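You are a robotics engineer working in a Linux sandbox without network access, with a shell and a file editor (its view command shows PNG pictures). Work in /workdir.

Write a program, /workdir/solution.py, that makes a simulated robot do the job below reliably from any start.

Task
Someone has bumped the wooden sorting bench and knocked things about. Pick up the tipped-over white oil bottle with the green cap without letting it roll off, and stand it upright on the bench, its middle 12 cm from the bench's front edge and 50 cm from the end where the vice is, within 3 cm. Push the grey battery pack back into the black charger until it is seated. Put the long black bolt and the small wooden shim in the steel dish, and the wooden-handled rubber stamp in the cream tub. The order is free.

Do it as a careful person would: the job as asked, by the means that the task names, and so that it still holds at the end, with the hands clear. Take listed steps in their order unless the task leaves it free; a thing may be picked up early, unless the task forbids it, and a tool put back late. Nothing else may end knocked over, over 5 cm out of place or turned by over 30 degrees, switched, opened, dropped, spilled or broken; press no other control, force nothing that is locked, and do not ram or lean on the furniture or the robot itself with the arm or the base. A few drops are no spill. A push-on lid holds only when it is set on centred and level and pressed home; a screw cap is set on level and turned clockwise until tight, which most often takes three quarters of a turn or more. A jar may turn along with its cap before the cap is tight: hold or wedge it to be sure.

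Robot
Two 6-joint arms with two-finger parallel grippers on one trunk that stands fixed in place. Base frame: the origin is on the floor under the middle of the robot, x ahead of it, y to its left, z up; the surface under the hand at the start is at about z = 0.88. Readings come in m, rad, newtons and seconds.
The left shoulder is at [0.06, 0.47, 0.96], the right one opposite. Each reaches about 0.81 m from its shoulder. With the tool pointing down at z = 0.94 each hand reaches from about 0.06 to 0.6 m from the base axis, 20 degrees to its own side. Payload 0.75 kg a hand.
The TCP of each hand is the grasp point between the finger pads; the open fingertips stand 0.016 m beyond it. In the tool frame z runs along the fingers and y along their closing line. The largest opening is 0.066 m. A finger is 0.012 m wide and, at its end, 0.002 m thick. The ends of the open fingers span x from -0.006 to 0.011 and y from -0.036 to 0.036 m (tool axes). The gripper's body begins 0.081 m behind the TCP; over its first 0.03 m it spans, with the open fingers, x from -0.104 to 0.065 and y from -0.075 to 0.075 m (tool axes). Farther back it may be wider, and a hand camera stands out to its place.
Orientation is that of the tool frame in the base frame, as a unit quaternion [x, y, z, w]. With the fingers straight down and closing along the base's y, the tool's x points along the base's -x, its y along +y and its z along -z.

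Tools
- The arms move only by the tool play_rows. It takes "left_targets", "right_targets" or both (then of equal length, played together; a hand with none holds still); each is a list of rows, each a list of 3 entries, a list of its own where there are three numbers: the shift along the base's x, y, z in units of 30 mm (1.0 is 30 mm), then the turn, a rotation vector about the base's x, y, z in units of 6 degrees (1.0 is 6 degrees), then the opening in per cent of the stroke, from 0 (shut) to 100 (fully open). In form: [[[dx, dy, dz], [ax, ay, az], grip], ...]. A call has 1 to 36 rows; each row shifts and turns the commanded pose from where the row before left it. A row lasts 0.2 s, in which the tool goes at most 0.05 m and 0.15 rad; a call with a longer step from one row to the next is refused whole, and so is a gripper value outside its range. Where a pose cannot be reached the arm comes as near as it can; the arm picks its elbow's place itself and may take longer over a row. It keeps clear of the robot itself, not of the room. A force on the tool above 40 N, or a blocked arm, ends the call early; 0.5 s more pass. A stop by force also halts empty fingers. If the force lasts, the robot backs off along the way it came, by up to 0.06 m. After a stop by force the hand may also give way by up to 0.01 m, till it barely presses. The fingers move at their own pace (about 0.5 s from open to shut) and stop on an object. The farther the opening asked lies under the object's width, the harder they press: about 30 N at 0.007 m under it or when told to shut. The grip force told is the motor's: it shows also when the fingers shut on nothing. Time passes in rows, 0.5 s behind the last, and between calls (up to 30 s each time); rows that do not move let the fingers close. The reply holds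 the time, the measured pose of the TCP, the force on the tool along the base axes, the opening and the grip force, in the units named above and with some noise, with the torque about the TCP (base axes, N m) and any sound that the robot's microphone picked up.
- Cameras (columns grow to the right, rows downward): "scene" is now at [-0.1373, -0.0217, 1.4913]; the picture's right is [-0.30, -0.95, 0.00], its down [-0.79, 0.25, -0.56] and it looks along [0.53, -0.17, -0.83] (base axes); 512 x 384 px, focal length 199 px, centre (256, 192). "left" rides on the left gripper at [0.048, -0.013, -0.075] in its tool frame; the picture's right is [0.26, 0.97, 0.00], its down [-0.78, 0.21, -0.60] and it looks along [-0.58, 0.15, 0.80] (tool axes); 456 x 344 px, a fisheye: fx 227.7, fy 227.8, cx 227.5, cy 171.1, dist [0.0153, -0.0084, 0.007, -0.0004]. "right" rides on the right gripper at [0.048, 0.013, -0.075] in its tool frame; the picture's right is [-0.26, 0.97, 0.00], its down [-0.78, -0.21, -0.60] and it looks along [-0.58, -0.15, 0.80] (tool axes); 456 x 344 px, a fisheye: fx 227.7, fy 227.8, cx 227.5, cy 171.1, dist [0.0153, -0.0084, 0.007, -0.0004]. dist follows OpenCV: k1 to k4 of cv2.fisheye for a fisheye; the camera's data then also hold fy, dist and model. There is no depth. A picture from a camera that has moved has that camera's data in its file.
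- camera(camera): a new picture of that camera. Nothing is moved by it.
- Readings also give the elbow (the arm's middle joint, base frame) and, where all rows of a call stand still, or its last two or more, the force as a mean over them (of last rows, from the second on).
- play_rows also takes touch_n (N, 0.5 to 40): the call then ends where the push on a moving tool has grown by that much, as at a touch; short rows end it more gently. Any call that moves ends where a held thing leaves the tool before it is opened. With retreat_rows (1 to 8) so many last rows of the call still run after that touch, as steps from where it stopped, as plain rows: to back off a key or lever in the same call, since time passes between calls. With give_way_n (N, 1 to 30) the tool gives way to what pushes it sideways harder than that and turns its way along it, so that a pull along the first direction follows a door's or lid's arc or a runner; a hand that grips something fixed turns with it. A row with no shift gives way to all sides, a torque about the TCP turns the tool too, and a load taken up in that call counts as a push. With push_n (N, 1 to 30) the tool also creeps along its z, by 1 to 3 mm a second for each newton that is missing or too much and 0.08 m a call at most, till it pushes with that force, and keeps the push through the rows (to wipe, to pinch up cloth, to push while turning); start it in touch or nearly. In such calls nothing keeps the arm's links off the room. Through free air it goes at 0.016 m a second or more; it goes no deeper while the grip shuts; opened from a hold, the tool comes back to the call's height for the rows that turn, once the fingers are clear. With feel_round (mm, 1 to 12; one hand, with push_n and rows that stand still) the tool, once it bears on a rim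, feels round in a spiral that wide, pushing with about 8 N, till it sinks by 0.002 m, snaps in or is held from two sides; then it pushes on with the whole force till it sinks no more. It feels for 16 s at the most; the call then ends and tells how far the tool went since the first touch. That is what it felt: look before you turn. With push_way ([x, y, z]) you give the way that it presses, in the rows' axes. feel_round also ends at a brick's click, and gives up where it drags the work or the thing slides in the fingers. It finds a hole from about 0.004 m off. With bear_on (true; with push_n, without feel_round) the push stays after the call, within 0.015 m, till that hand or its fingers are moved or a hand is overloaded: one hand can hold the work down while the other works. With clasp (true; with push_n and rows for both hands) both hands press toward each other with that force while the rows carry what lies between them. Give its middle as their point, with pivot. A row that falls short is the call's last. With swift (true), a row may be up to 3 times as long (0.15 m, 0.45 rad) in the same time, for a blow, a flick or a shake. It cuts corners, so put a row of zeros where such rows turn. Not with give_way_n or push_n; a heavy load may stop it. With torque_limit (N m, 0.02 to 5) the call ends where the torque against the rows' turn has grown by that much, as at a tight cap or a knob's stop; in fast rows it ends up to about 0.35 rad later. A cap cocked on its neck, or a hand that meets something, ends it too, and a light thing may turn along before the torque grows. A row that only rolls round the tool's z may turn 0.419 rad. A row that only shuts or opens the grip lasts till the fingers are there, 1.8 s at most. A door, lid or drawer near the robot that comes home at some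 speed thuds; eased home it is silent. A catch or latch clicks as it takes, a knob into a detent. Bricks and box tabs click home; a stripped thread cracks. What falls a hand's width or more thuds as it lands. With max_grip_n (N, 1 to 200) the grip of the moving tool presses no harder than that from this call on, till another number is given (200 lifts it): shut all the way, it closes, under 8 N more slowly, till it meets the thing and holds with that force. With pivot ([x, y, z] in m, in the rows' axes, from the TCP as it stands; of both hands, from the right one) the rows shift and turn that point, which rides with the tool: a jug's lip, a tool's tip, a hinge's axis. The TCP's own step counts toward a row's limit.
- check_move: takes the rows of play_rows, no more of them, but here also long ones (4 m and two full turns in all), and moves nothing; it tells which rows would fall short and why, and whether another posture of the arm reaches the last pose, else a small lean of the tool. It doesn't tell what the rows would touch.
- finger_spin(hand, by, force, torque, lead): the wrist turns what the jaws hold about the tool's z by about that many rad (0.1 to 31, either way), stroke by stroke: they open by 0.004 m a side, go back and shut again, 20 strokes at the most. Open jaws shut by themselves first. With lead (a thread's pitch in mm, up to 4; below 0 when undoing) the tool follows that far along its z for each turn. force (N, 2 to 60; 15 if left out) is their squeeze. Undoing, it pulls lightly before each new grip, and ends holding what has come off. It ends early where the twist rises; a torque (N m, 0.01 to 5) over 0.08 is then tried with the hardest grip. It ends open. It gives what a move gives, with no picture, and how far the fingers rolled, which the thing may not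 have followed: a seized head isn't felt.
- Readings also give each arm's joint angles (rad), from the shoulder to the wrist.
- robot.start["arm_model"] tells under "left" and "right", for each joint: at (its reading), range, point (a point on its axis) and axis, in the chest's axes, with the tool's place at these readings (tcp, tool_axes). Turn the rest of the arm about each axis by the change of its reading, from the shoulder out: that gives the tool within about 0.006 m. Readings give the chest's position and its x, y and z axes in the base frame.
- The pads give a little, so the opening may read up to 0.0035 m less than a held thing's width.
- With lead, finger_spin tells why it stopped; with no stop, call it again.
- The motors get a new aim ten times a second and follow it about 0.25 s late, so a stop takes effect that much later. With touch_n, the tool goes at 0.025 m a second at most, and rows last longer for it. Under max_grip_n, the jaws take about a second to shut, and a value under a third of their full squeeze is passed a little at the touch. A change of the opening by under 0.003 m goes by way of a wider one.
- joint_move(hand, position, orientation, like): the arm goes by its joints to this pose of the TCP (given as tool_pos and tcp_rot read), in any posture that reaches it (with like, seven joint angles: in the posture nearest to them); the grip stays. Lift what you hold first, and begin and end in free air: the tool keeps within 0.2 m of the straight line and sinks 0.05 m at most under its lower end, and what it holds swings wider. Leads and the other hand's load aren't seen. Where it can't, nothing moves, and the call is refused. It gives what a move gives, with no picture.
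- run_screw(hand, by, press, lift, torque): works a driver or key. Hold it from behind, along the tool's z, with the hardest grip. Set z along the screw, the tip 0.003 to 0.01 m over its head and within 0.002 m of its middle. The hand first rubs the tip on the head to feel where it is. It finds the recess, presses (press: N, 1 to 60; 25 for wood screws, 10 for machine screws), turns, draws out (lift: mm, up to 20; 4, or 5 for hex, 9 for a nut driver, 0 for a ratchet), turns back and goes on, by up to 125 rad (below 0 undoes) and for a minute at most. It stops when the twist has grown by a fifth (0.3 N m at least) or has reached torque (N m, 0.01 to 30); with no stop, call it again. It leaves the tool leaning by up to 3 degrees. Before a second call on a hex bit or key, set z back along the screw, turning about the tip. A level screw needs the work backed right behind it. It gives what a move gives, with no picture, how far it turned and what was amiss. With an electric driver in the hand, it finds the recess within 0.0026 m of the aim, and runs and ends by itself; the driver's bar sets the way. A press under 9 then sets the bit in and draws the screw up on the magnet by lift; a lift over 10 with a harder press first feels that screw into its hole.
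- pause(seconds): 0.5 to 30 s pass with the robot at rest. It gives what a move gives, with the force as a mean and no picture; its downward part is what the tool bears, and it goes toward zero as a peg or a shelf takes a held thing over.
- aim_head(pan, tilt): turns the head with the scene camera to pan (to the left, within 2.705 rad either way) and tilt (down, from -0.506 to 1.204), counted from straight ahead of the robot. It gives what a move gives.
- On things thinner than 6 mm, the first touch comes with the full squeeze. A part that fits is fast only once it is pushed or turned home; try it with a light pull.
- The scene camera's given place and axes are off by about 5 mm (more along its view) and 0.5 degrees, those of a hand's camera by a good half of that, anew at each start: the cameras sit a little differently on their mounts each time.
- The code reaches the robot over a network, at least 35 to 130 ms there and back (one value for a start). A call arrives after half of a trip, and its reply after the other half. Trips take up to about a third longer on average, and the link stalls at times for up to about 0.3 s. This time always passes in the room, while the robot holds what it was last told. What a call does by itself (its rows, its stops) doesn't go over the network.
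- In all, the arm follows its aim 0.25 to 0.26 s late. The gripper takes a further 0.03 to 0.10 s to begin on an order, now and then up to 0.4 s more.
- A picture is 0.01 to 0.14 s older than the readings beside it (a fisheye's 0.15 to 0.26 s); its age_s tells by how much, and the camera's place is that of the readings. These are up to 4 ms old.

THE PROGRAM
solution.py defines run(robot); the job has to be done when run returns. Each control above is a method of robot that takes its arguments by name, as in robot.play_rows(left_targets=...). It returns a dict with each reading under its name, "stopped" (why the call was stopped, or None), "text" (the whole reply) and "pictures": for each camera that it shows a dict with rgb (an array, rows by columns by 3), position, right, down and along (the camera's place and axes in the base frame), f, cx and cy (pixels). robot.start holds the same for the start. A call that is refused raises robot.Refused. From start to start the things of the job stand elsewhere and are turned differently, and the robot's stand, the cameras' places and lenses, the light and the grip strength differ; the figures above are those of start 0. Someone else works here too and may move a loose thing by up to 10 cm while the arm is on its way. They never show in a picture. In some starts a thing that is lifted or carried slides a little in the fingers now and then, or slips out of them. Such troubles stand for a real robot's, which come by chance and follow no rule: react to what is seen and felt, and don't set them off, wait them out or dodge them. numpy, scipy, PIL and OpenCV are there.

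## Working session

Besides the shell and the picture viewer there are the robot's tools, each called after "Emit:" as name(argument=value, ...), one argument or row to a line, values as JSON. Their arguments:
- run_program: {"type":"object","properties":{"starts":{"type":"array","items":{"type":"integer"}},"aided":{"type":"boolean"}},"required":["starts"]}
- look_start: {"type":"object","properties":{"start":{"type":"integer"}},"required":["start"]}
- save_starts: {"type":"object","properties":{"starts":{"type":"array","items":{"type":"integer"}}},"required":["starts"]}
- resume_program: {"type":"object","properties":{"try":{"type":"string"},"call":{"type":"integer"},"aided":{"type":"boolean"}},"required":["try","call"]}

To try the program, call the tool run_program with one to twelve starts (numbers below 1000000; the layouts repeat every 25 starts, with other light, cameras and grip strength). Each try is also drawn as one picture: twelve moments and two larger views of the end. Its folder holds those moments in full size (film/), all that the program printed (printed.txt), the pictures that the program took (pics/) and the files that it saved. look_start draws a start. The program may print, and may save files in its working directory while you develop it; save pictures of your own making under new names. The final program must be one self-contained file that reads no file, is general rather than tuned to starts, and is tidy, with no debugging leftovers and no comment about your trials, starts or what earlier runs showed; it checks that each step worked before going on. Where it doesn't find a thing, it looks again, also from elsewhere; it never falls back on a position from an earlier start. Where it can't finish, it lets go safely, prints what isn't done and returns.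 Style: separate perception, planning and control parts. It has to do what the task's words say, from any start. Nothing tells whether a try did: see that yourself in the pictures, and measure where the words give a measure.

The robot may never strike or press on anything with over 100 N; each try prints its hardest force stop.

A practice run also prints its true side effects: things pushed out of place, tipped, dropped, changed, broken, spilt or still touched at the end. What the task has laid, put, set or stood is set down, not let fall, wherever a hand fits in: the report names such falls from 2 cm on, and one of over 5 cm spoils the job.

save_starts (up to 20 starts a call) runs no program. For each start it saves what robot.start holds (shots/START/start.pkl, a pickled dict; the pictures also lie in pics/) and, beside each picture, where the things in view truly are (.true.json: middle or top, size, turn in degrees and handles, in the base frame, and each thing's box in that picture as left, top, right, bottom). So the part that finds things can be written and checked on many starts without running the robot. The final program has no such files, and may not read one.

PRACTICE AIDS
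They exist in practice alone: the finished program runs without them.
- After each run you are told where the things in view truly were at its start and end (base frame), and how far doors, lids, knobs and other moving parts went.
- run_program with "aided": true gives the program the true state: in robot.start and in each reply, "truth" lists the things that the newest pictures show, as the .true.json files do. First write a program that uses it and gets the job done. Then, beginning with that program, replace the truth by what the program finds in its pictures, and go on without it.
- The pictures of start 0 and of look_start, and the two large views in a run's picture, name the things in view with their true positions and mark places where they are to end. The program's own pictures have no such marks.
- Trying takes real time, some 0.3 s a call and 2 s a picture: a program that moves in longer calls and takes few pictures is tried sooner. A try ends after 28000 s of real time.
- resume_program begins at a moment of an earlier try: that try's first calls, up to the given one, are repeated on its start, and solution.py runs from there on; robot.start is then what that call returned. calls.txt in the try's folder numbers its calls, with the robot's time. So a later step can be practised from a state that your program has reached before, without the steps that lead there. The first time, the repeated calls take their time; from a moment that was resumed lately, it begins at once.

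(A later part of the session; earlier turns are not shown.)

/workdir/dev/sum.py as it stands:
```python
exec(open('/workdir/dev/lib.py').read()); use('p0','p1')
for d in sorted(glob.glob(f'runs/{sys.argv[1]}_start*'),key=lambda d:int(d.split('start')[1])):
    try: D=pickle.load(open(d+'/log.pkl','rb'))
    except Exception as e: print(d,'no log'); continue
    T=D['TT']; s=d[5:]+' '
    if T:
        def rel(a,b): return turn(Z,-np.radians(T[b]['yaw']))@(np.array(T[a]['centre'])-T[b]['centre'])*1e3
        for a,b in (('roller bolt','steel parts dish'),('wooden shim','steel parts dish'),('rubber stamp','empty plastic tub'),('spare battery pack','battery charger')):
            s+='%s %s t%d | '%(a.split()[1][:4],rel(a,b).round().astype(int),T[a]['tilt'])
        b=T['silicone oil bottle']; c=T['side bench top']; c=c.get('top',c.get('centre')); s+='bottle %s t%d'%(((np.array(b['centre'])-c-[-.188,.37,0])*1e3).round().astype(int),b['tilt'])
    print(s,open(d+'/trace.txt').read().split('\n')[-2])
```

Emit:
run_program(
  starts=[330,331,308,309,319,304,315,320],
  aided=true,
)

```text
start 330: the program ran to its end; ended at 798 s after 354 calls; force stops 0; side effects: none; picture: runs/030_start330/film.png
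truly, at the start (base frame, m): battery charger middle [0.63, -0.225, 0.904], turned 6.0 degrees; roller bolt middle [0.482, 0.045, 0.884], turned -90.0 degrees; steel parts dish middle [0.638, -0.006, 0.901], turned -122.0 degrees; wooden shim middle [0.37, -0.179, 0.89], turned -65.0 degrees; silicone oil bottle middle [0.444, -0.337, 0.902], turned 2.0 degrees; side bench top top [0.638, -0.42, 0.88], turned -90.0 degrees; rubber stamp middle [0.45, -0.219, 0.919], turned -90.0 degrees; empty plastic tub middle [0.478, 0.171, 0.91], turned -64.0 degrees; vice jaw middle [0.333, 0.32, 0.95], slid to -0.0 (shut 0.0, open 0.08); vice screw bar middle [0.258, 0.32, 0.926], turned to -0.0 degrees (shut 0.0, open 200.0); lid middle [0.444, -0.394, 0.902], turned 2.0 degrees; spare battery pack middle [0.39, 0.03, 0.907], turned -90.0 degrees
truly, at the end (base frame, m): battery charger middle [0.631, -0.225, 0.904], turned 6.0 degrees; roller bolt middle [0.616, 0.003, 0.899], turned 108.0 degrees; steel parts dish middle [0.638, -0.006, 0.901], turned -122.0 degrees; wooden shim middle [0.637, -0.007, 0.904], turned 43.0 degrees; silicone oil bottle middle [0.449, -0.051, 0.941], turned 109.0 degrees; side bench top top [0.638, -0.42, 0.88], turned -90.0 degrees; rubber stamp middle [0.476, 0.175, 0.923], turned -35.0 degrees; empty plastic tub middle [0.476, 0.175, 0.91], turned -64.0 degrees; ink pad middle [0.41, -0.58, 0.888], turned -90.0 degrees; motor test switch middle [0.53, -0.7, 0.951], turned to 0.0 degrees (shut 0.0, open 60.0); vice screw bar middle [0.258, 0.32, 0.926], turned to -0.0 degrees (shut 0.0, open 200.0); vice jaw middle [0.333, 0.32, 0.95], slid to -0.0 (shut 0.0, open 0.08)
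truly, parts that move: vice jaw slides from 0 (shut) to 80 (open) mm: -0 at the start, -0 to -0 on the way, -0 at the end; vice screw bar turns from 0 (shut) to 200 (open) degrees: -0 at the start, -0 to -0 on the way, -0 at the end; motor test switch turns from 0 (shut) to 60 (open) degrees: 0 at the start, 0 to 0 on the way, 0 at the end; top left small parts cabinet drawer slides from 0 (shut) to 125 (open) mm: 0 at the start, 0 to 0 on the way, 0 at the end; second left small parts cabinet drawer slides from 0 (shut) to 125 (open) mm: 0 at the start, 0 to 0 on the way, 0 at the end; top second small parts cabinet drawer slides from 0 (shut) to 125 (open) mm: 0 at the start, 0 to 0 on the way, 0 at the end; second second small parts cabinet drawer slides from 0 (shut) to 125 (open) mm: 0 at the start, 0 to 0 on the way, 0 at the end; third second small parts cabinet drawer slides from 0 (shut) to 125 (open) mm: 0 at the start, 0 to 0 on the way, 0 at the end
Starting the step afresh: the fingers shut to 11 mm on the bolt.
Starting the step afresh: the arm stopped: INJECTED: the held thing left the tool.
While freeing the right hand: the battery is no longer between the fingers.
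Starting the step afresh: the arm stopped: INJECTED: the held thing left the tool.
While freeing the right hand: the bottle is no longer between the fingers.

start 331: the program ran to its end; ended at 711 s after 316 calls; force stops 0; side effects: none; picture: runs/030_start331/film.png
truly, at the start (base frame, m): battery charger middle [0.694, -0.198, 0.904], turned -166.0 degrees; roller bolt middle [0.482, 0.045, 0.884], turned -90.0 degrees; steel parts dish middle [0.645, -0.015, 0.901], turned -159.0 degrees; wooden shim middle [0.448, -0.115, 0.89], turned 12.0 degrees; silicone oil bottle middle [0.444, -0.337, 0.902], turned 2.0 degrees; side bench top top [0.638, -0.42, 0.88], turned -90.0 degrees; rubber stamp middle [0.45, -0.22, 0.919], turned -90.0 degrees; empty plastic tub middle [0.47, 0.179, 0.91], turned 122.0 degrees; spare battery pack middle [0.39, 0.03, 0.907], turned -90.0 degrees; vice jaw middle [0.333, 0.32, 0.95], slid to -0.0 (shut 0.0, open 0.08); vice screw bar middle [0.258, 0.32, 0.926], turned to -0.0 degrees (shut 0.0, open 200.0); lid middle [0.444, -0.394, 0.902], turned 2.0 degrees
truly, at the end (base frame, m): battery charger middle [0.696, -0.197, 0.904], turned -166.0 degrees; steel parts dish middle [0.645, -0.015, 0.901], turned -159.0 degrees; wooden shim middle [0.637, -0.004, 0.904], turned 36.0 degrees; silicone oil bottle middle [0.441, -0.053, 0.941], turned 104.0 degrees; side bench top top [0.638, -0.42, 0.88], turned -90.0 degrees; rubber stamp middle [0.469, 0.179, 0.923], turned 134.0 degrees; empty plastic tub middle [0.47, 0.179, 0.91], turned 122.0 degrees; ink pad middle [0.41, -0.58, 0.888], turned -90.0 degrees; motor test switch middle [0.53, -0.7, 0.951], turned to 0.0 degrees (shut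 0.0, open 60.0); vice screw bar middle [0.258, 0.32, 0.926], turned to -0.0 degrees (shut 0.0, open 200.0); vice jaw middle [0.333, 0.32, 0.95], slid to -0.0 (shut 0.0, open 0.08)
truly, parts that move: vice jaw slides from 0 (shut) to 80 (open) mm: -0 at the start, -0 to -0 on the way, -0 at the end; vice screw bar turns from 0 (shut) to 200 (open) degrees: -0 at the start, -0 to -0 on the way, -0 at the end; motor test switch turns from 0 (shut) to 60 (open) degrees: 0 at the start, 0 to 0 on the way, 0 at the end; top left small parts cabinet drawer slides from 0 (shut) to 125 (open) mm: 0 at the start, 0 to 0 on the way, 0 at the end; second left small parts cabinet drawer slides from 0 (shut) to 125 (open) mm: 0 at the start, 0 to 0 on the way, 0 at the end; top second small parts cabinet drawer slides from 0 (shut) to 125 (open) mm: 0 at the start, 0 to 0 on the way, 0 at the end; second second small parts cabinet drawer slides from 0 (shut) to 125 (open) mm: 0 at the start, 0 to 0 on the way, 0 at the end; third second small parts cabinet drawer slides from 0 (shut) to 125 (open) mm: 0 at the start, 0 to 0 on the way, 0 at the end
Starting the step afresh: the arm stopped: INJECTED: the held thing left the tool.
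While freeing the right hand: the shim is no longer between the fingers.
Starting the step afresh: the arm stopped: INJECTED: the held thing left the tool.
While freeing the right hand: the stamp is no longer between the fingers.
Starting the step afresh: the arm stopped: INJECTED: the held thing left the tool.

start 308: the program ran to its end; ended at 688 s after 321 calls; force stops 0; side effects: none; picture: runs/030_start308/film.png
truly, at the start (base frame, m): battery charger middle [0.681, -0.219, 0.904], turned 180.0 degrees; roller bolt middle [0.432, -0.005, 0.884], turned -90.0 degrees; steel parts dish middle [0.54, -0.03, 0.901], turned -90.0 degrees; wooden shim middle [0.35, -0.183, 0.89], turned -168.0 degrees; silicone oil bottle middle [0.394, -0.387, 0.902], turned 2.0 degrees; side bench top top [0.588, -0.47, 0.88], turned -90.0 degrees; rubber stamp middle [0.4, -0.269, 0.919], turned -90.0 degrees; empty plastic tub middle [0.386, 0.097, 0.91], turned 15.0 degrees; vice jaw middle [0.283, 0.27, 0.95], slid to -0.0 (shut 0.0, open 0.08); vice screw bar middle [0.208, 0.27, 0.926], turned to -0.0 degrees (shut 0.0, open 200.0); spare battery pack middle [0.34, -0.02, 0.907], turned -90.0 degrees; lid middle [0.394, -0.444, 0.902], turned 2.0 degrees
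truly, at the end (base frame, m): battery charger middle [0.679, -0.219, 0.904], turned -180.0 degrees; roller bolt middle [0.528, -0.042, 0.898], turned -19.0 degrees; steel parts dish middle [0.54, -0.03, 0.901], turned -90.0 degrees; wooden shim middle [0.54, -0.04, 0.91], turned -164.0 degrees; silicone oil bottle middle [0.402, -0.101, 0.941], turned 120.0 degrees; side bench top top [0.588, -0.47, 0.88], turned -90.0 degrees; rubber stamp middle [0.389, 0.094, 0.923], turned 120.0 degrees; empty plastic tub middle [0.386, 0.097, 0.91], turned 15.0 degrees; ink pad middle [0.36, -0.63, 0.888], turned -90.0 degrees; motor test switch middle [0.48, -0.75, 0.951], turned to 0.0 degrees (shut 0.0, open 60.0); parts scale tare button middle [0.514, -0.505, 0.899], slid to -0.0 (shut 0.0, open 0.002)
truly, parts that move: vice jaw slides from 0 (shut) to 80 (open) mm: -0 at the start, -0 to -0 on the way, -0 at the end; vice screw bar turns from 0 (shut) to 200 (open) degrees: -0 at the start, -0 to -0 on the way, -0 at the end; motor test switch turns from 0 (shut) to 60 (open) degrees: 0 at the start, 0 to 0 on the way, 0 at the end; second left small parts cabinet drawer slides from 0 (shut) to 125 (open) mm: 0 at the start, 0 to 0 on the way, 0 at the end; top left small parts cabinet drawer slides from 0 (shut) to 125 (open) mm: 0 at the start, 0 to 0 on the way, 0 at the end; second second small parts cabinet drawer slides from 0 (shut) to 125 (open) mm: 0 at the start, 0 to 0 on the way, 0 at the end; top second small parts cabinet drawer slides from 0 (shut) to 125 (open) mm: 0 at the start, 0 to 0 on the way, 0 at the end; top right small parts cabinet drawer slides from 0 (shut) to 125 (open) mm: 0 at the start, 0 to 0 on the way, 0 at the end
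Starting the step afresh: the arm stopped: INJECTED: the held thing left the tool.
While freeing the right hand: the shim is no longer between the fingers.
Starting the step afresh: the arm stopped: INJECTED: the held thing left the tool.
While freeing the right hand: the stamp is no longer between the fingers.
Starting the step afresh: the arm stopped: INJECTED: the held thing left the tool.
While freeing the right hand: the battery is no longer between the fingers.

start 309: the program ran to its end; ended at 659 s after 299 calls; force stops 0; side effects: none; picture: runs/030_start309/film.png
truly, at the start (base frame, m): battery charger middle [0.617, -0.087, 0.904], turned -87.0 degrees; roller bolt middle [0.482, 0.145, 0.884], turned -90.0 degrees; steel parts dish middle [0.681, 0.095, 0.901], turned -130.0 degrees; wooden shim middle [0.386, -0.038, 0.89], turned 166.0 degrees; silicone oil bottle middle [0.444, -0.237, 0.902], turned 2.0 degrees; side bench top top [0.638, -0.32, 0.88], turned -90.0 degrees; rubber stamp middle [0.45, -0.12, 0.919], turned -90.0 degrees; empty plastic tub middle [0.51, 0.274, 0.91], turned -155.0 degrees; spare battery pack middle [0.39, 0.13, 0.907], turned -90.0 degrees; motor test switch middle [0.53, -0.6, 0.951], turned to 0.0 degrees (shut 0.0, open 60.0); ink pad middle [0.41, -0.48, 0.888], turned -90.0 degrees; vice jaw middle [0.333, 0.42, 0.95], slid to -0.0 (shut 0.0, open 0.08); vice screw bar middle [0.258, 0.42, 0.926], turned to -0.0 degrees (shut 0.0, open 200.0); yellow flywheel guard middle [0.621, -0.816, 0.97], turned to -0.0 degrees (shut 0.0, open 100.0); motor flywheel middle [0.645, -0.775, 0.95], turned to 0.0 degrees (shut 0.0, open 360.0)
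truly, at the end (base frame, m): battery charger middle [0.617, -0.087, 0.904], turned -87.0 degrees; roller bolt middle [0.666, 0.1, 0.898], turned -127.0 degrees; steel parts dish middle [0.681, 0.095, 0.901], turned -130.0 degrees; wooden shim middle [0.682, 0.105, 0.908], turned 159.0 degrees; silicone oil bottle middle [0.45, 0.043, 0.941], turned -10.0 degrees; side bench top top [0.638, -0.32, 0.88], turned -90.0 degrees; rubber stamp middle [0.512, 0.276, 0.923], turned 12.0 degrees; empty plastic tub middle [0.51, 0.274, 0.91], turned -155.0 degrees; vice screw bar middle [0.258, 0.42, 0.926], turned to -0.0 degrees (shut 0.0, open 200.0); vice jaw middle [0.333, 0.42, 0.95], slid to -0.0 (shut 0.0, open 0.08); ink pad middle [0.41, -0.48, 0.888], turned -90.0 degrees; motor test switch middle [0.53, -0.6, 0.951], turned to 0.0 degrees (shut 0.0, open 60.0)
truly, parts that move: motor test switch turns from 0 (shut) to 60 (open) degrees: 0 at the start, 0 to 0 on the way, 0 at the end; vice jaw slides from 0 (shut) to 80 (open) mm: -0 at the start, -0 to -0 on the way, -0 at the end; vice screw bar turns from 0 (shut) to 200 (open) degrees: -0 at the start, -0 to -0 on the way, -0 at the end; yellow flywheel guard turns from 0 (shut) to 100 (open) degrees: -0 at the start, -0 to -0 on the way, -0 at the end; motor flywheel turns from 0 (shut) to 360 (open) degrees: 0 at the start, 0 to 0 on the way, 0 at the end; second left small parts cabinet drawer slides from 0 (shut) to 125 (open) mm: 0 at the start, 0 to 0 on the way, 0 at the end; second second small parts cabinet drawer slides from 0 (shut) to 125 (open) mm: 0 at the start, 0 to 0 on the way, 0 at the end; top left small parts cabinet drawer slides from 0 (shut) to 125 (open) mm: 0 at the start, 0 to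 0 on the way, 0 at the end
Starting the step afresh: the arm stopped: INJECTED: the held thing left the tool.
While freeing the left hand: the shim is no longer between the fingers.
Starting the step afresh: the arm stopped: INJECTED: the held thing left the tool.
While freeing the right hand: the bottle is no longer between the fingers.

start 319: the program ran to its end; ended at 863 s after 382 calls; force stops 0; side effects: none; picture: runs/030_start319/film.png
truly, at the start (base frame, m): battery charger middle [0.564, -0.104, 0.904], turned -47.0 degrees; roller bolt middle [0.482, 0.145, 0.884], turned -90.0 degrees; steel parts dish middle [0.67, 0.114, 0.901], turned -92.0 degrees; wooden shim middle [0.458, 0.038, 0.89], turned 52.0 degrees; silicone oil bottle middle [0.444, -0.237, 0.902], turned 2.0 degrees; side bench top top [0.638, -0.32, 0.88], turned -90.0 degrees; rubber stamp middle [0.45, -0.119, 0.919], turned -90.0 degrees; empty plastic tub middle [0.477, 0.24, 0.91], turned 10.0 degrees; spare battery pack middle [0.39, 0.13, 0.907], turned -90.0 degrees; lid middle [0.444, -0.294, 0.902], turned 2.0 degrees; vice jaw middle [0.333, 0.42, 0.95], slid to -0.0 (shut 0.0, open 0.08); vice screw bar middle [0.258, 0.42, 0.926], turned to -0.0 degrees (shut 0.0, open 200.0)
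truly, at the end (base frame, m): battery charger middle [0.564, -0.104, 0.904], turned -48.0 degrees; roller bolt middle [0.652, 0.119, 0.898], turned 48.0 degrees; steel parts dish middle [0.67, 0.114, 0.901], turned -92.0 degrees; wooden shim middle [0.673, 0.124, 0.904], turned 160.0 degrees; silicone oil bottle middle [0.449, 0.048, 0.941], turned 32.0 degrees; side bench top top [0.638, -0.32, 0.88], turned -90.0 degrees; rubber stamp middle [0.48, 0.241, 0.923], turned -30.0 degrees; empty plastic tub middle [0.477, 0.24, 0.91], turned 10.0 degrees; vice screw bar middle [0.258, 0.42, 0.926], turned to -0.0 degrees (shut 0.0, open 200.0); vice jaw middle [0.333, 0.42, 0.95], slid to -0.0 (shut 0.0, open 0.08); ink pad middle [0.41, -0.48, 0.888], turned -90.0 degrees; motor test switch middle [0.53, -0.6, 0.951], turned to 0.0 degrees (shut 0.0, open 60.0)
truly, parts that move: vice jaw slides from 0 (shut) to 80 (open) mm: -0 at the start, -0 to -0 on the way, -0 at the end; vice screw bar turns from 0 (shut) to 200 (open) degrees: -0 at the start, -0 to -0 on the way, -0 at the end; motor test switch turns from 0 (shut) to 60 (open) degrees: 0 at the start, 0 to 0 on the way, 0 at the end; second left small parts cabinet drawer slides from 0 (shut) to 125 (open) mm: 0 at the start, 0 to 0 on the way, 0 at the end; second second small parts cabinet drawer slides from 0 (shut) to 125 (open) mm: 0 at the start, 0 to 0 on the way, 0 at the end; top left small parts cabinet drawer slides from 0 (shut) to 125 (open) mm: 0 at the start, 0 to 0 on the way, 0 at the end; third left small parts cabinet drawer slides from 0 (shut) to 125 (open) mm: 0 at the start, 0 to 0 on the way, 0 at the end; top second small parts cabinet drawer slides from 0 (shut) to 125 (open) mm: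 0 at the start, 0 to 0 on the way, 0 at the end
Starting the step afresh: the arm stopped: INJECTED: the held thing left the tool.
While freeing the left hand: the bolt is no longer between the fingers.
Starting the step afresh: the arm stopped: stopped in row 7 (left hand): the held thing left the tool; the commanded pose is now the measured one.
While freeing the left hand: the stamp is no longer between the fingers.
Starting the step afresh: the arm stopped: INJECTED: the held thing left the tool.
While freeing the left hand: the stamp is no longer between the fingers.
Starting the step afresh: the arm stopped: INJECTED: the held thing left the tool.
While freeing the left hand: the battery is no longer between the fingers.
Starting the step afresh: the arm stopped: INJECTED: the held thing left the tool.
While freeing the right hand: the bottle is no longer between the fingers.

start 304: the program ran to its end; ended at 940 s after 412 calls; force stops 0; side effects: none; picture: runs/030_start304/film.png
truly, at the start (base frame, m): battery charger middle [0.67, -0.393, 0.92], turned 67.0 degrees; roller bolt middle [0.382, -0.055, 0.884], turned -90.0 degrees; steel parts dish middle [0.535, -0.092, 0.901], turned -20.0 degrees; wooden shim middle [0.316, -0.174, 0.89], turned -115.0 degrees; silicone oil bottle middle [0.344, -0.437, 0.902], turned 2.0 degrees; side bench top top [0.538, -0.52, 0.88], turned -90.0 degrees; rubber stamp middle [0.35, -0.319, 0.919], turned -90.0 degrees; empty plastic tub middle [0.321, 0.048, 0.91], turned 152.0 degrees; ink pad middle [0.31, -0.68, 0.888], turned -90.0 degrees; vice jaw middle [0.233, 0.22, 0.95], slid to -0.0 (shut 0.0, open 0.08); motor test switch middle [0.43, -0.8, 0.951], turned to 0.0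 degrees (shut 0.0, open 60.0); vice screw bar middle [0.158, 0.22, 0.926], turned to -0.0 degrees (shut 0.0, open 200.0)
truly, at the end (base frame, m): battery charger middle [0.654, -0.372, 0.92], turned 74.0 degrees; roller bolt middle [0.522, -0.104, 0.898], turned 144.0 degrees; steel parts dish middle [0.535, -0.092, 0.901], turned -20.0 degrees; wooden shim middle [0.548, -0.099, 0.904], turned 63.0 degrees; silicone oil bottle middle [0.35, -0.151, 0.941], turned 123.0 degrees; side bench top top [0.538, -0.52, 0.88], turned -90.0 degrees; rubber stamp middle [0.322, 0.049, 0.923], turned 45.0 degrees; empty plastic tub middle [0.321, 0.048, 0.91], turned 152.0 degrees; ink pad middle [0.31, -0.68, 0.888], turned -90.0 degrees; motor test switch middle [0.43, -0.8, 0.951], turned to 0.0 degrees (shut 0.0, open 60.0); parts scale tare button middle [0.462, -0.555, 0.899], slid to -0.0 (shut 0.0, open 0.002)
truly, parts that move: vice jaw slides from 0 (shut) to 80 (open) mm: -0 at the start, -0 to -0 on the way, -0 at the end; motor test switch turns from 0 (shut) to 60 (open) degrees: 0 at the start, 0 to 0 on the way, 0 at the end; vice screw bar turns from 0 (shut) to 200 (open) degrees: -0 at the start, -0 to -0 on the way, -0 at the end; second left small parts cabinet drawer slides from 0 (shut) to 125 (open) mm: 0 at the start, 0 to 0 on the way, 0 at the end; second second small parts cabinet drawer slides from 0 (shut) to 125 (open) mm: 0 at the start, 0 to 0 on the way, 0 at the end; top left small parts cabinet drawer slides from 0 (shut) to 125 (open) mm: 0 at the start, 0 to 0 on the way, 0 at the end; top second small parts cabinet drawer slides from 0 (shut) to 125 (open) mm: 0 at the start, 0 to 0 on the way, 0 at the end; third left small parts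 cabinet drawer slides from 0 (shut) to 125 (open) mm: 0 at the start, 0 to 0 on the way, 0 at the end
Starting the step afresh: the arm stopped: INJECTED: the held thing left the tool.
While freeing the right hand: the stamp is no longer between the fingers.
Starting the step afresh: the arm stopped: INJECTED: the held thing left the tool.
While freeing the right hand: the battery is no longer between the fingers.

start 315: the program ran to its end; ended at 895 s after 416 calls; force stops 0; side effects: none; picture: runs/030_start315/film.png
truly, at the start (base frame, m): battery charger middle [0.702, -0.166, 0.912], turned 172.0 degrees; roller bolt middle [0.482, 0.045, 0.884], turned -90.0 degrees; steel parts dish middle [0.608, -0.005, 0.901], turned 89.0 degrees; wooden shim middle [0.397, -0.092, 0.89], turned -157.0 degrees; silicone oil bottle middle [0.444, -0.337, 0.902], turned 2.0 degrees; side bench top top [0.638, -0.42, 0.88], turned -90.0 degrees; rubber stamp middle [0.45, -0.22, 0.919], turned -90.0 degrees; empty plastic tub middle [0.491, 0.172, 0.91], turned -131.0 degrees; spare battery pack middle [0.39, 0.03, 0.907], turned -90.0 degrees; vice jaw middle [0.333, 0.32, 0.95], slid to -0.0 (shut 0.0, open 0.08); vice screw bar middle [0.258, 0.32, 0.926], turned to -0.0 degrees (shut 0.0, open 200.0); lid middle [0.444, -0.394, 0.902], turned 2.0 degrees
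truly, at the end (base frame, m): battery charger middle [0.702, -0.166, 0.911], turned 171.0 degrees; steel parts dish middle [0.608, -0.005, 0.901], turned 89.0 degrees; wooden shim middle [0.61, 0.0, 0.91], turned -153.0 degrees; silicone oil bottle middle [0.449, -0.051, 0.941], turned 100.0 degrees; side bench top top [0.638, -0.42, 0.88], turned -90.0 degrees; rubber stamp middle [0.492, 0.174, 0.923], turned 121.0 degrees; empty plastic tub middle [0.491, 0.172, 0.91], turned -131.0 degrees; ink pad middle [0.41, -0.58, 0.888], turned -90.0 degrees; motor test switch middle [0.53, -0.7, 0.951], turned to 0.0 degrees (shut 0.0, open 60.0); vice screw bar middle [0.258, 0.32, 0.926], turned to -0.0 degrees (shut 0.0, open 200.0); vice jaw middle [0.333, 0.32, 0.95], slid to -0.0 (shut 0.0, open 0.08)
truly, parts that move: vice jaw slides from 0 (shut) to 80 (open) mm: -0 at the start, -0 to -0 on the way, -0 at the end; vice screw bar turns from 0 (shut) to 200 (open) degrees: -0 at the start, -0 to -0 on the way, -0 at the end; motor test switch turns from 0 (shut) to 60 (open) degrees: 0 at the start, 0 to 0 on the way, 0 at the end; second left small parts cabinet drawer slides from 0 (shut) to 125 (open) mm: 0 at the start, 0 to 0 on the way, 0 at the end; top left small parts cabinet drawer slides from 0 (shut) to 125 (open) mm: 0 at the start, 0 to 0 on the way, 0 at the end; left side bench drawer slides from 0 (shut) to 385 (open) mm: 0 at the start, 0 to 0 on the way, 0 at the end; top right small parts cabinet drawer slides from 0 (shut) to 125 (open) mm: 0 at the start, 0 to 0 on the way, 0 at the end; second right small parts cabinet drawer slides from 0 (shut) to 125 (open) mm: 0 at the start, 0 to 0 on the way, 0 at the end
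Starting the step afresh: the arm stopped: INJECTED: the held thing left the tool.
While freeing the left hand: the bolt is no longer between the fingers.
Starting the step afresh: the arm stopped: INJECTED: the held thing left the tool.
While freeing the right hand: the shim is no longer between the fingers.
Starting the step afresh: the arm stopped: INJECTED: the held thing left the tool.
While freeing the right hand: the stamp is no longer between the fingers.
Starting the step afresh: the arm stopped: INJECTED: the held thing left the tool.
While freeing the right hand: the battery is no longer between the fingers.
Starting the step afresh: the arm stopped: INJECTED: the held thing left the tool.
While freeing the right hand: the bottle is no longer between the fingers.

start 320: the program ran to its end; ended at 1316 s after 517 calls; force stops 0; side effects: roller bolt was let fall 5 cm into its place; picture: runs/030_start320/film.png
truly, at the start (base frame, m): battery charger middle [0.715, -0.301, 0.904], turned -83.0 degrees; roller bolt middle [0.482, -0.055, 0.884], turned -90.0 degrees; steel parts dish middle [0.676, -0.102, 0.901], turned -45.0 degrees; wooden shim middle [0.487, -0.215, 0.89], turned 153.0 degrees; silicone oil bottle middle [0.444, -0.437, 0.902], turned 2.0 degrees; side bench top top [0.638, -0.52, 0.88], turned -90.0 degrees; rubber stamp middle [0.45, -0.319, 0.919], turned -90.0 degrees; empty plastic tub middle [0.491, 0.071, 0.91], turned -76.0 degrees; vice jaw middle [0.333, 0.22, 0.95], slid to -0.0 (shut 0.0, open 0.08); spare battery pack middle [0.39, -0.07, 0.907], turned -90.0 degrees; vice screw bar middle [0.258, 0.22, 0.926], turned to -0.0 degrees (shut 0.0, open 200.0)
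truly, at the end (base frame, m): battery charger middle [0.715, -0.301, 0.904], turned -84.0 degrees; steel parts dish middle [0.676, -0.102, 0.901], turned -45.0 degrees; wooden shim middle [0.676, -0.1, 0.907], turned -146.0 degrees; silicone oil bottle middle [0.45, -0.15, 0.941], turned 67.0 degrees; side bench top top [0.638, -0.52, 0.88], turned -90.0 degrees; rubber stamp middle [0.492, 0.072, 0.923], turned -30.0 degrees; empty plastic tub middle [0.491, 0.071, 0.91], turned -76.0 degrees; ink pad middle [0.41, -0.68, 0.888], turned -90.0 degrees; motor test switch middle [0.53, -0.8, 0.951], turned to 0.0 degrees (shut 0.0, open 60.0)
truly, parts that move: vice jaw slides from 0 (shut) to 80 (open) mm: -0 at the start, -0 to -0 on the way, -0 at the end; vice screw bar turns from 0 (shut) to 200 (open) degrees: -0 at the start, -0 to -0 on the way, -0 at the end; motor test switch turns from 0 (shut) to 60 (open) degrees: 0 at the start, 0 to 0 on the way, 0 at the end; second left small parts cabinet drawer slides from 0 (shut) to 125 (open) mm: 0 at the start, 0 to 0 on the way, 0 at the end; second second small parts cabinet drawer slides from 0 (shut) to 125 (open) mm: 0 at the start, 0 to 0 on the way, 0 at the end; top left small parts cabinet drawer slides from 0 (shut) to 125 (open) mm: 0 at the start, 0 to 0 on the way, 0 at the end; top second small parts cabinet drawer slides from 0 (shut) to 125 (open) mm: 0 at the start, 0 to 0 on the way, 0 at the end; third left small parts cabinet drawer slides from 0 (shut) to 125 (open) mm: 0 at the start, 0 to 0 on the way, 0 at the end
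Starting the step afresh: the arm stopped: INJECTED: the held thing left the tool.
While freeing the right hand: the bolt is no longer between the fingers.
Starting the step afresh: the bolt is not where it was.
Starting the step afresh: the arm stopped: INJECTED: the held thing left the tool.
While freeing the right hand: the bottle is no longer between the fingers.
Not done: the bolt in the dish.
```

```bash
cd /workdir; ls; ls runs | tail -20; mkdir -p tmp/src_030 && cp src/* tmp/src_030/; wc -l src/*; python3 dev/sum.py 030 2>&1 | tail -40
```

```text
dev
pics
runs
shots
solution.py
src
start0
tmp
tools_view.py
027_start3006
027_start3007
028_start3003
028_start3004
028_start3005
028_start3006
029_start300
029_start301
029_start302
029_start303
029_start305
029_start306
030_start304
030_start308
030_start309
030_start315
030_start319
030_start320
030_start330
030_start331
    17 src/p0_head.py
   217 src/p1_geometry.py
   239 src/p2a_solids.py
   116 src/p2b_things.py
   347 src/p3a_calibration.py
   292 src/p3b_fit.py
   172 src/p3c_track.py
   103 src/p4a_paths.py
   389 src/p4b_grasps.py
   170 src/p5_control.py
   592 src/p6_job.py
  2654 total
030_start304 bolt [ -8 -16  -3] t86 | shim [15 -2  3] t58 | stam [ 0 -1 13] t0 | batt [-18  24   0] t90 | bottle [ 0 -1 61] t0 calls 412 pics 150 real 736 t 940.5
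030_start308 bolt [ 12 -12  -3] t87 | shim [10  0  9] t11 | stam [ 2 -4 13] t0 | batt [ 0 20 23] t0 | bottle [ 2 -1 61] t0 calls 321 pics 112 real 551 t 687.8
030_start309 bolt [  6 -15  -3] t86 | shim [-8 -6  7] t15 | stam [-3 -1 13] t0 | batt [ 0 20 23] t0 | bottle [ 0 -7 61] t0 calls 299 pics 99 real 532 t 659.0
030_start315 bolt [14 13 -2] t86 | shim [ 5 -2  9] t75 | stam [-2 -1 13] t0 | batt [ 0 17 25] t7 | bottle [-1 -1 61] t0 calls 416 pics 134 real 654 t 894.6
030_start319 bolt [ -4 -18  -3] t87 | shim [-10   3   3] t104 | stam [ 3  0 13] t0 | batt [ 0 21 23] t0 | bottle [-1 -2 61] t0 calls 382 pics 128 real 638 t 863.1
030_start320 bolt [-30 -40  -3] t86 | shim [-1  1  6] t6 | stam [-1  1 13] t0 | batt [ 0 20 23] t0 | bottle [ 0  0 61] t0 calls 517 pics 218 real 950 t 1316.2
030_start330 bolt [  4 -23  -2] t86 | shim [1 0 3] t0 | stam [ 0  0 13] t0 | batt [-1 20 23] t0 | bottle [-1 -1 61] t0 calls 354 pics 115 real 618 t 798.4
030_start331 bolt [12  6 -3] t86 | shim [  4 -13   3] t60 | stam [ 1  1 13] t0 | batt [ 0 21 23] t0 | bottle [-9 -3 61] t0 calls 316 pics 105 real 583 t 711.2
```

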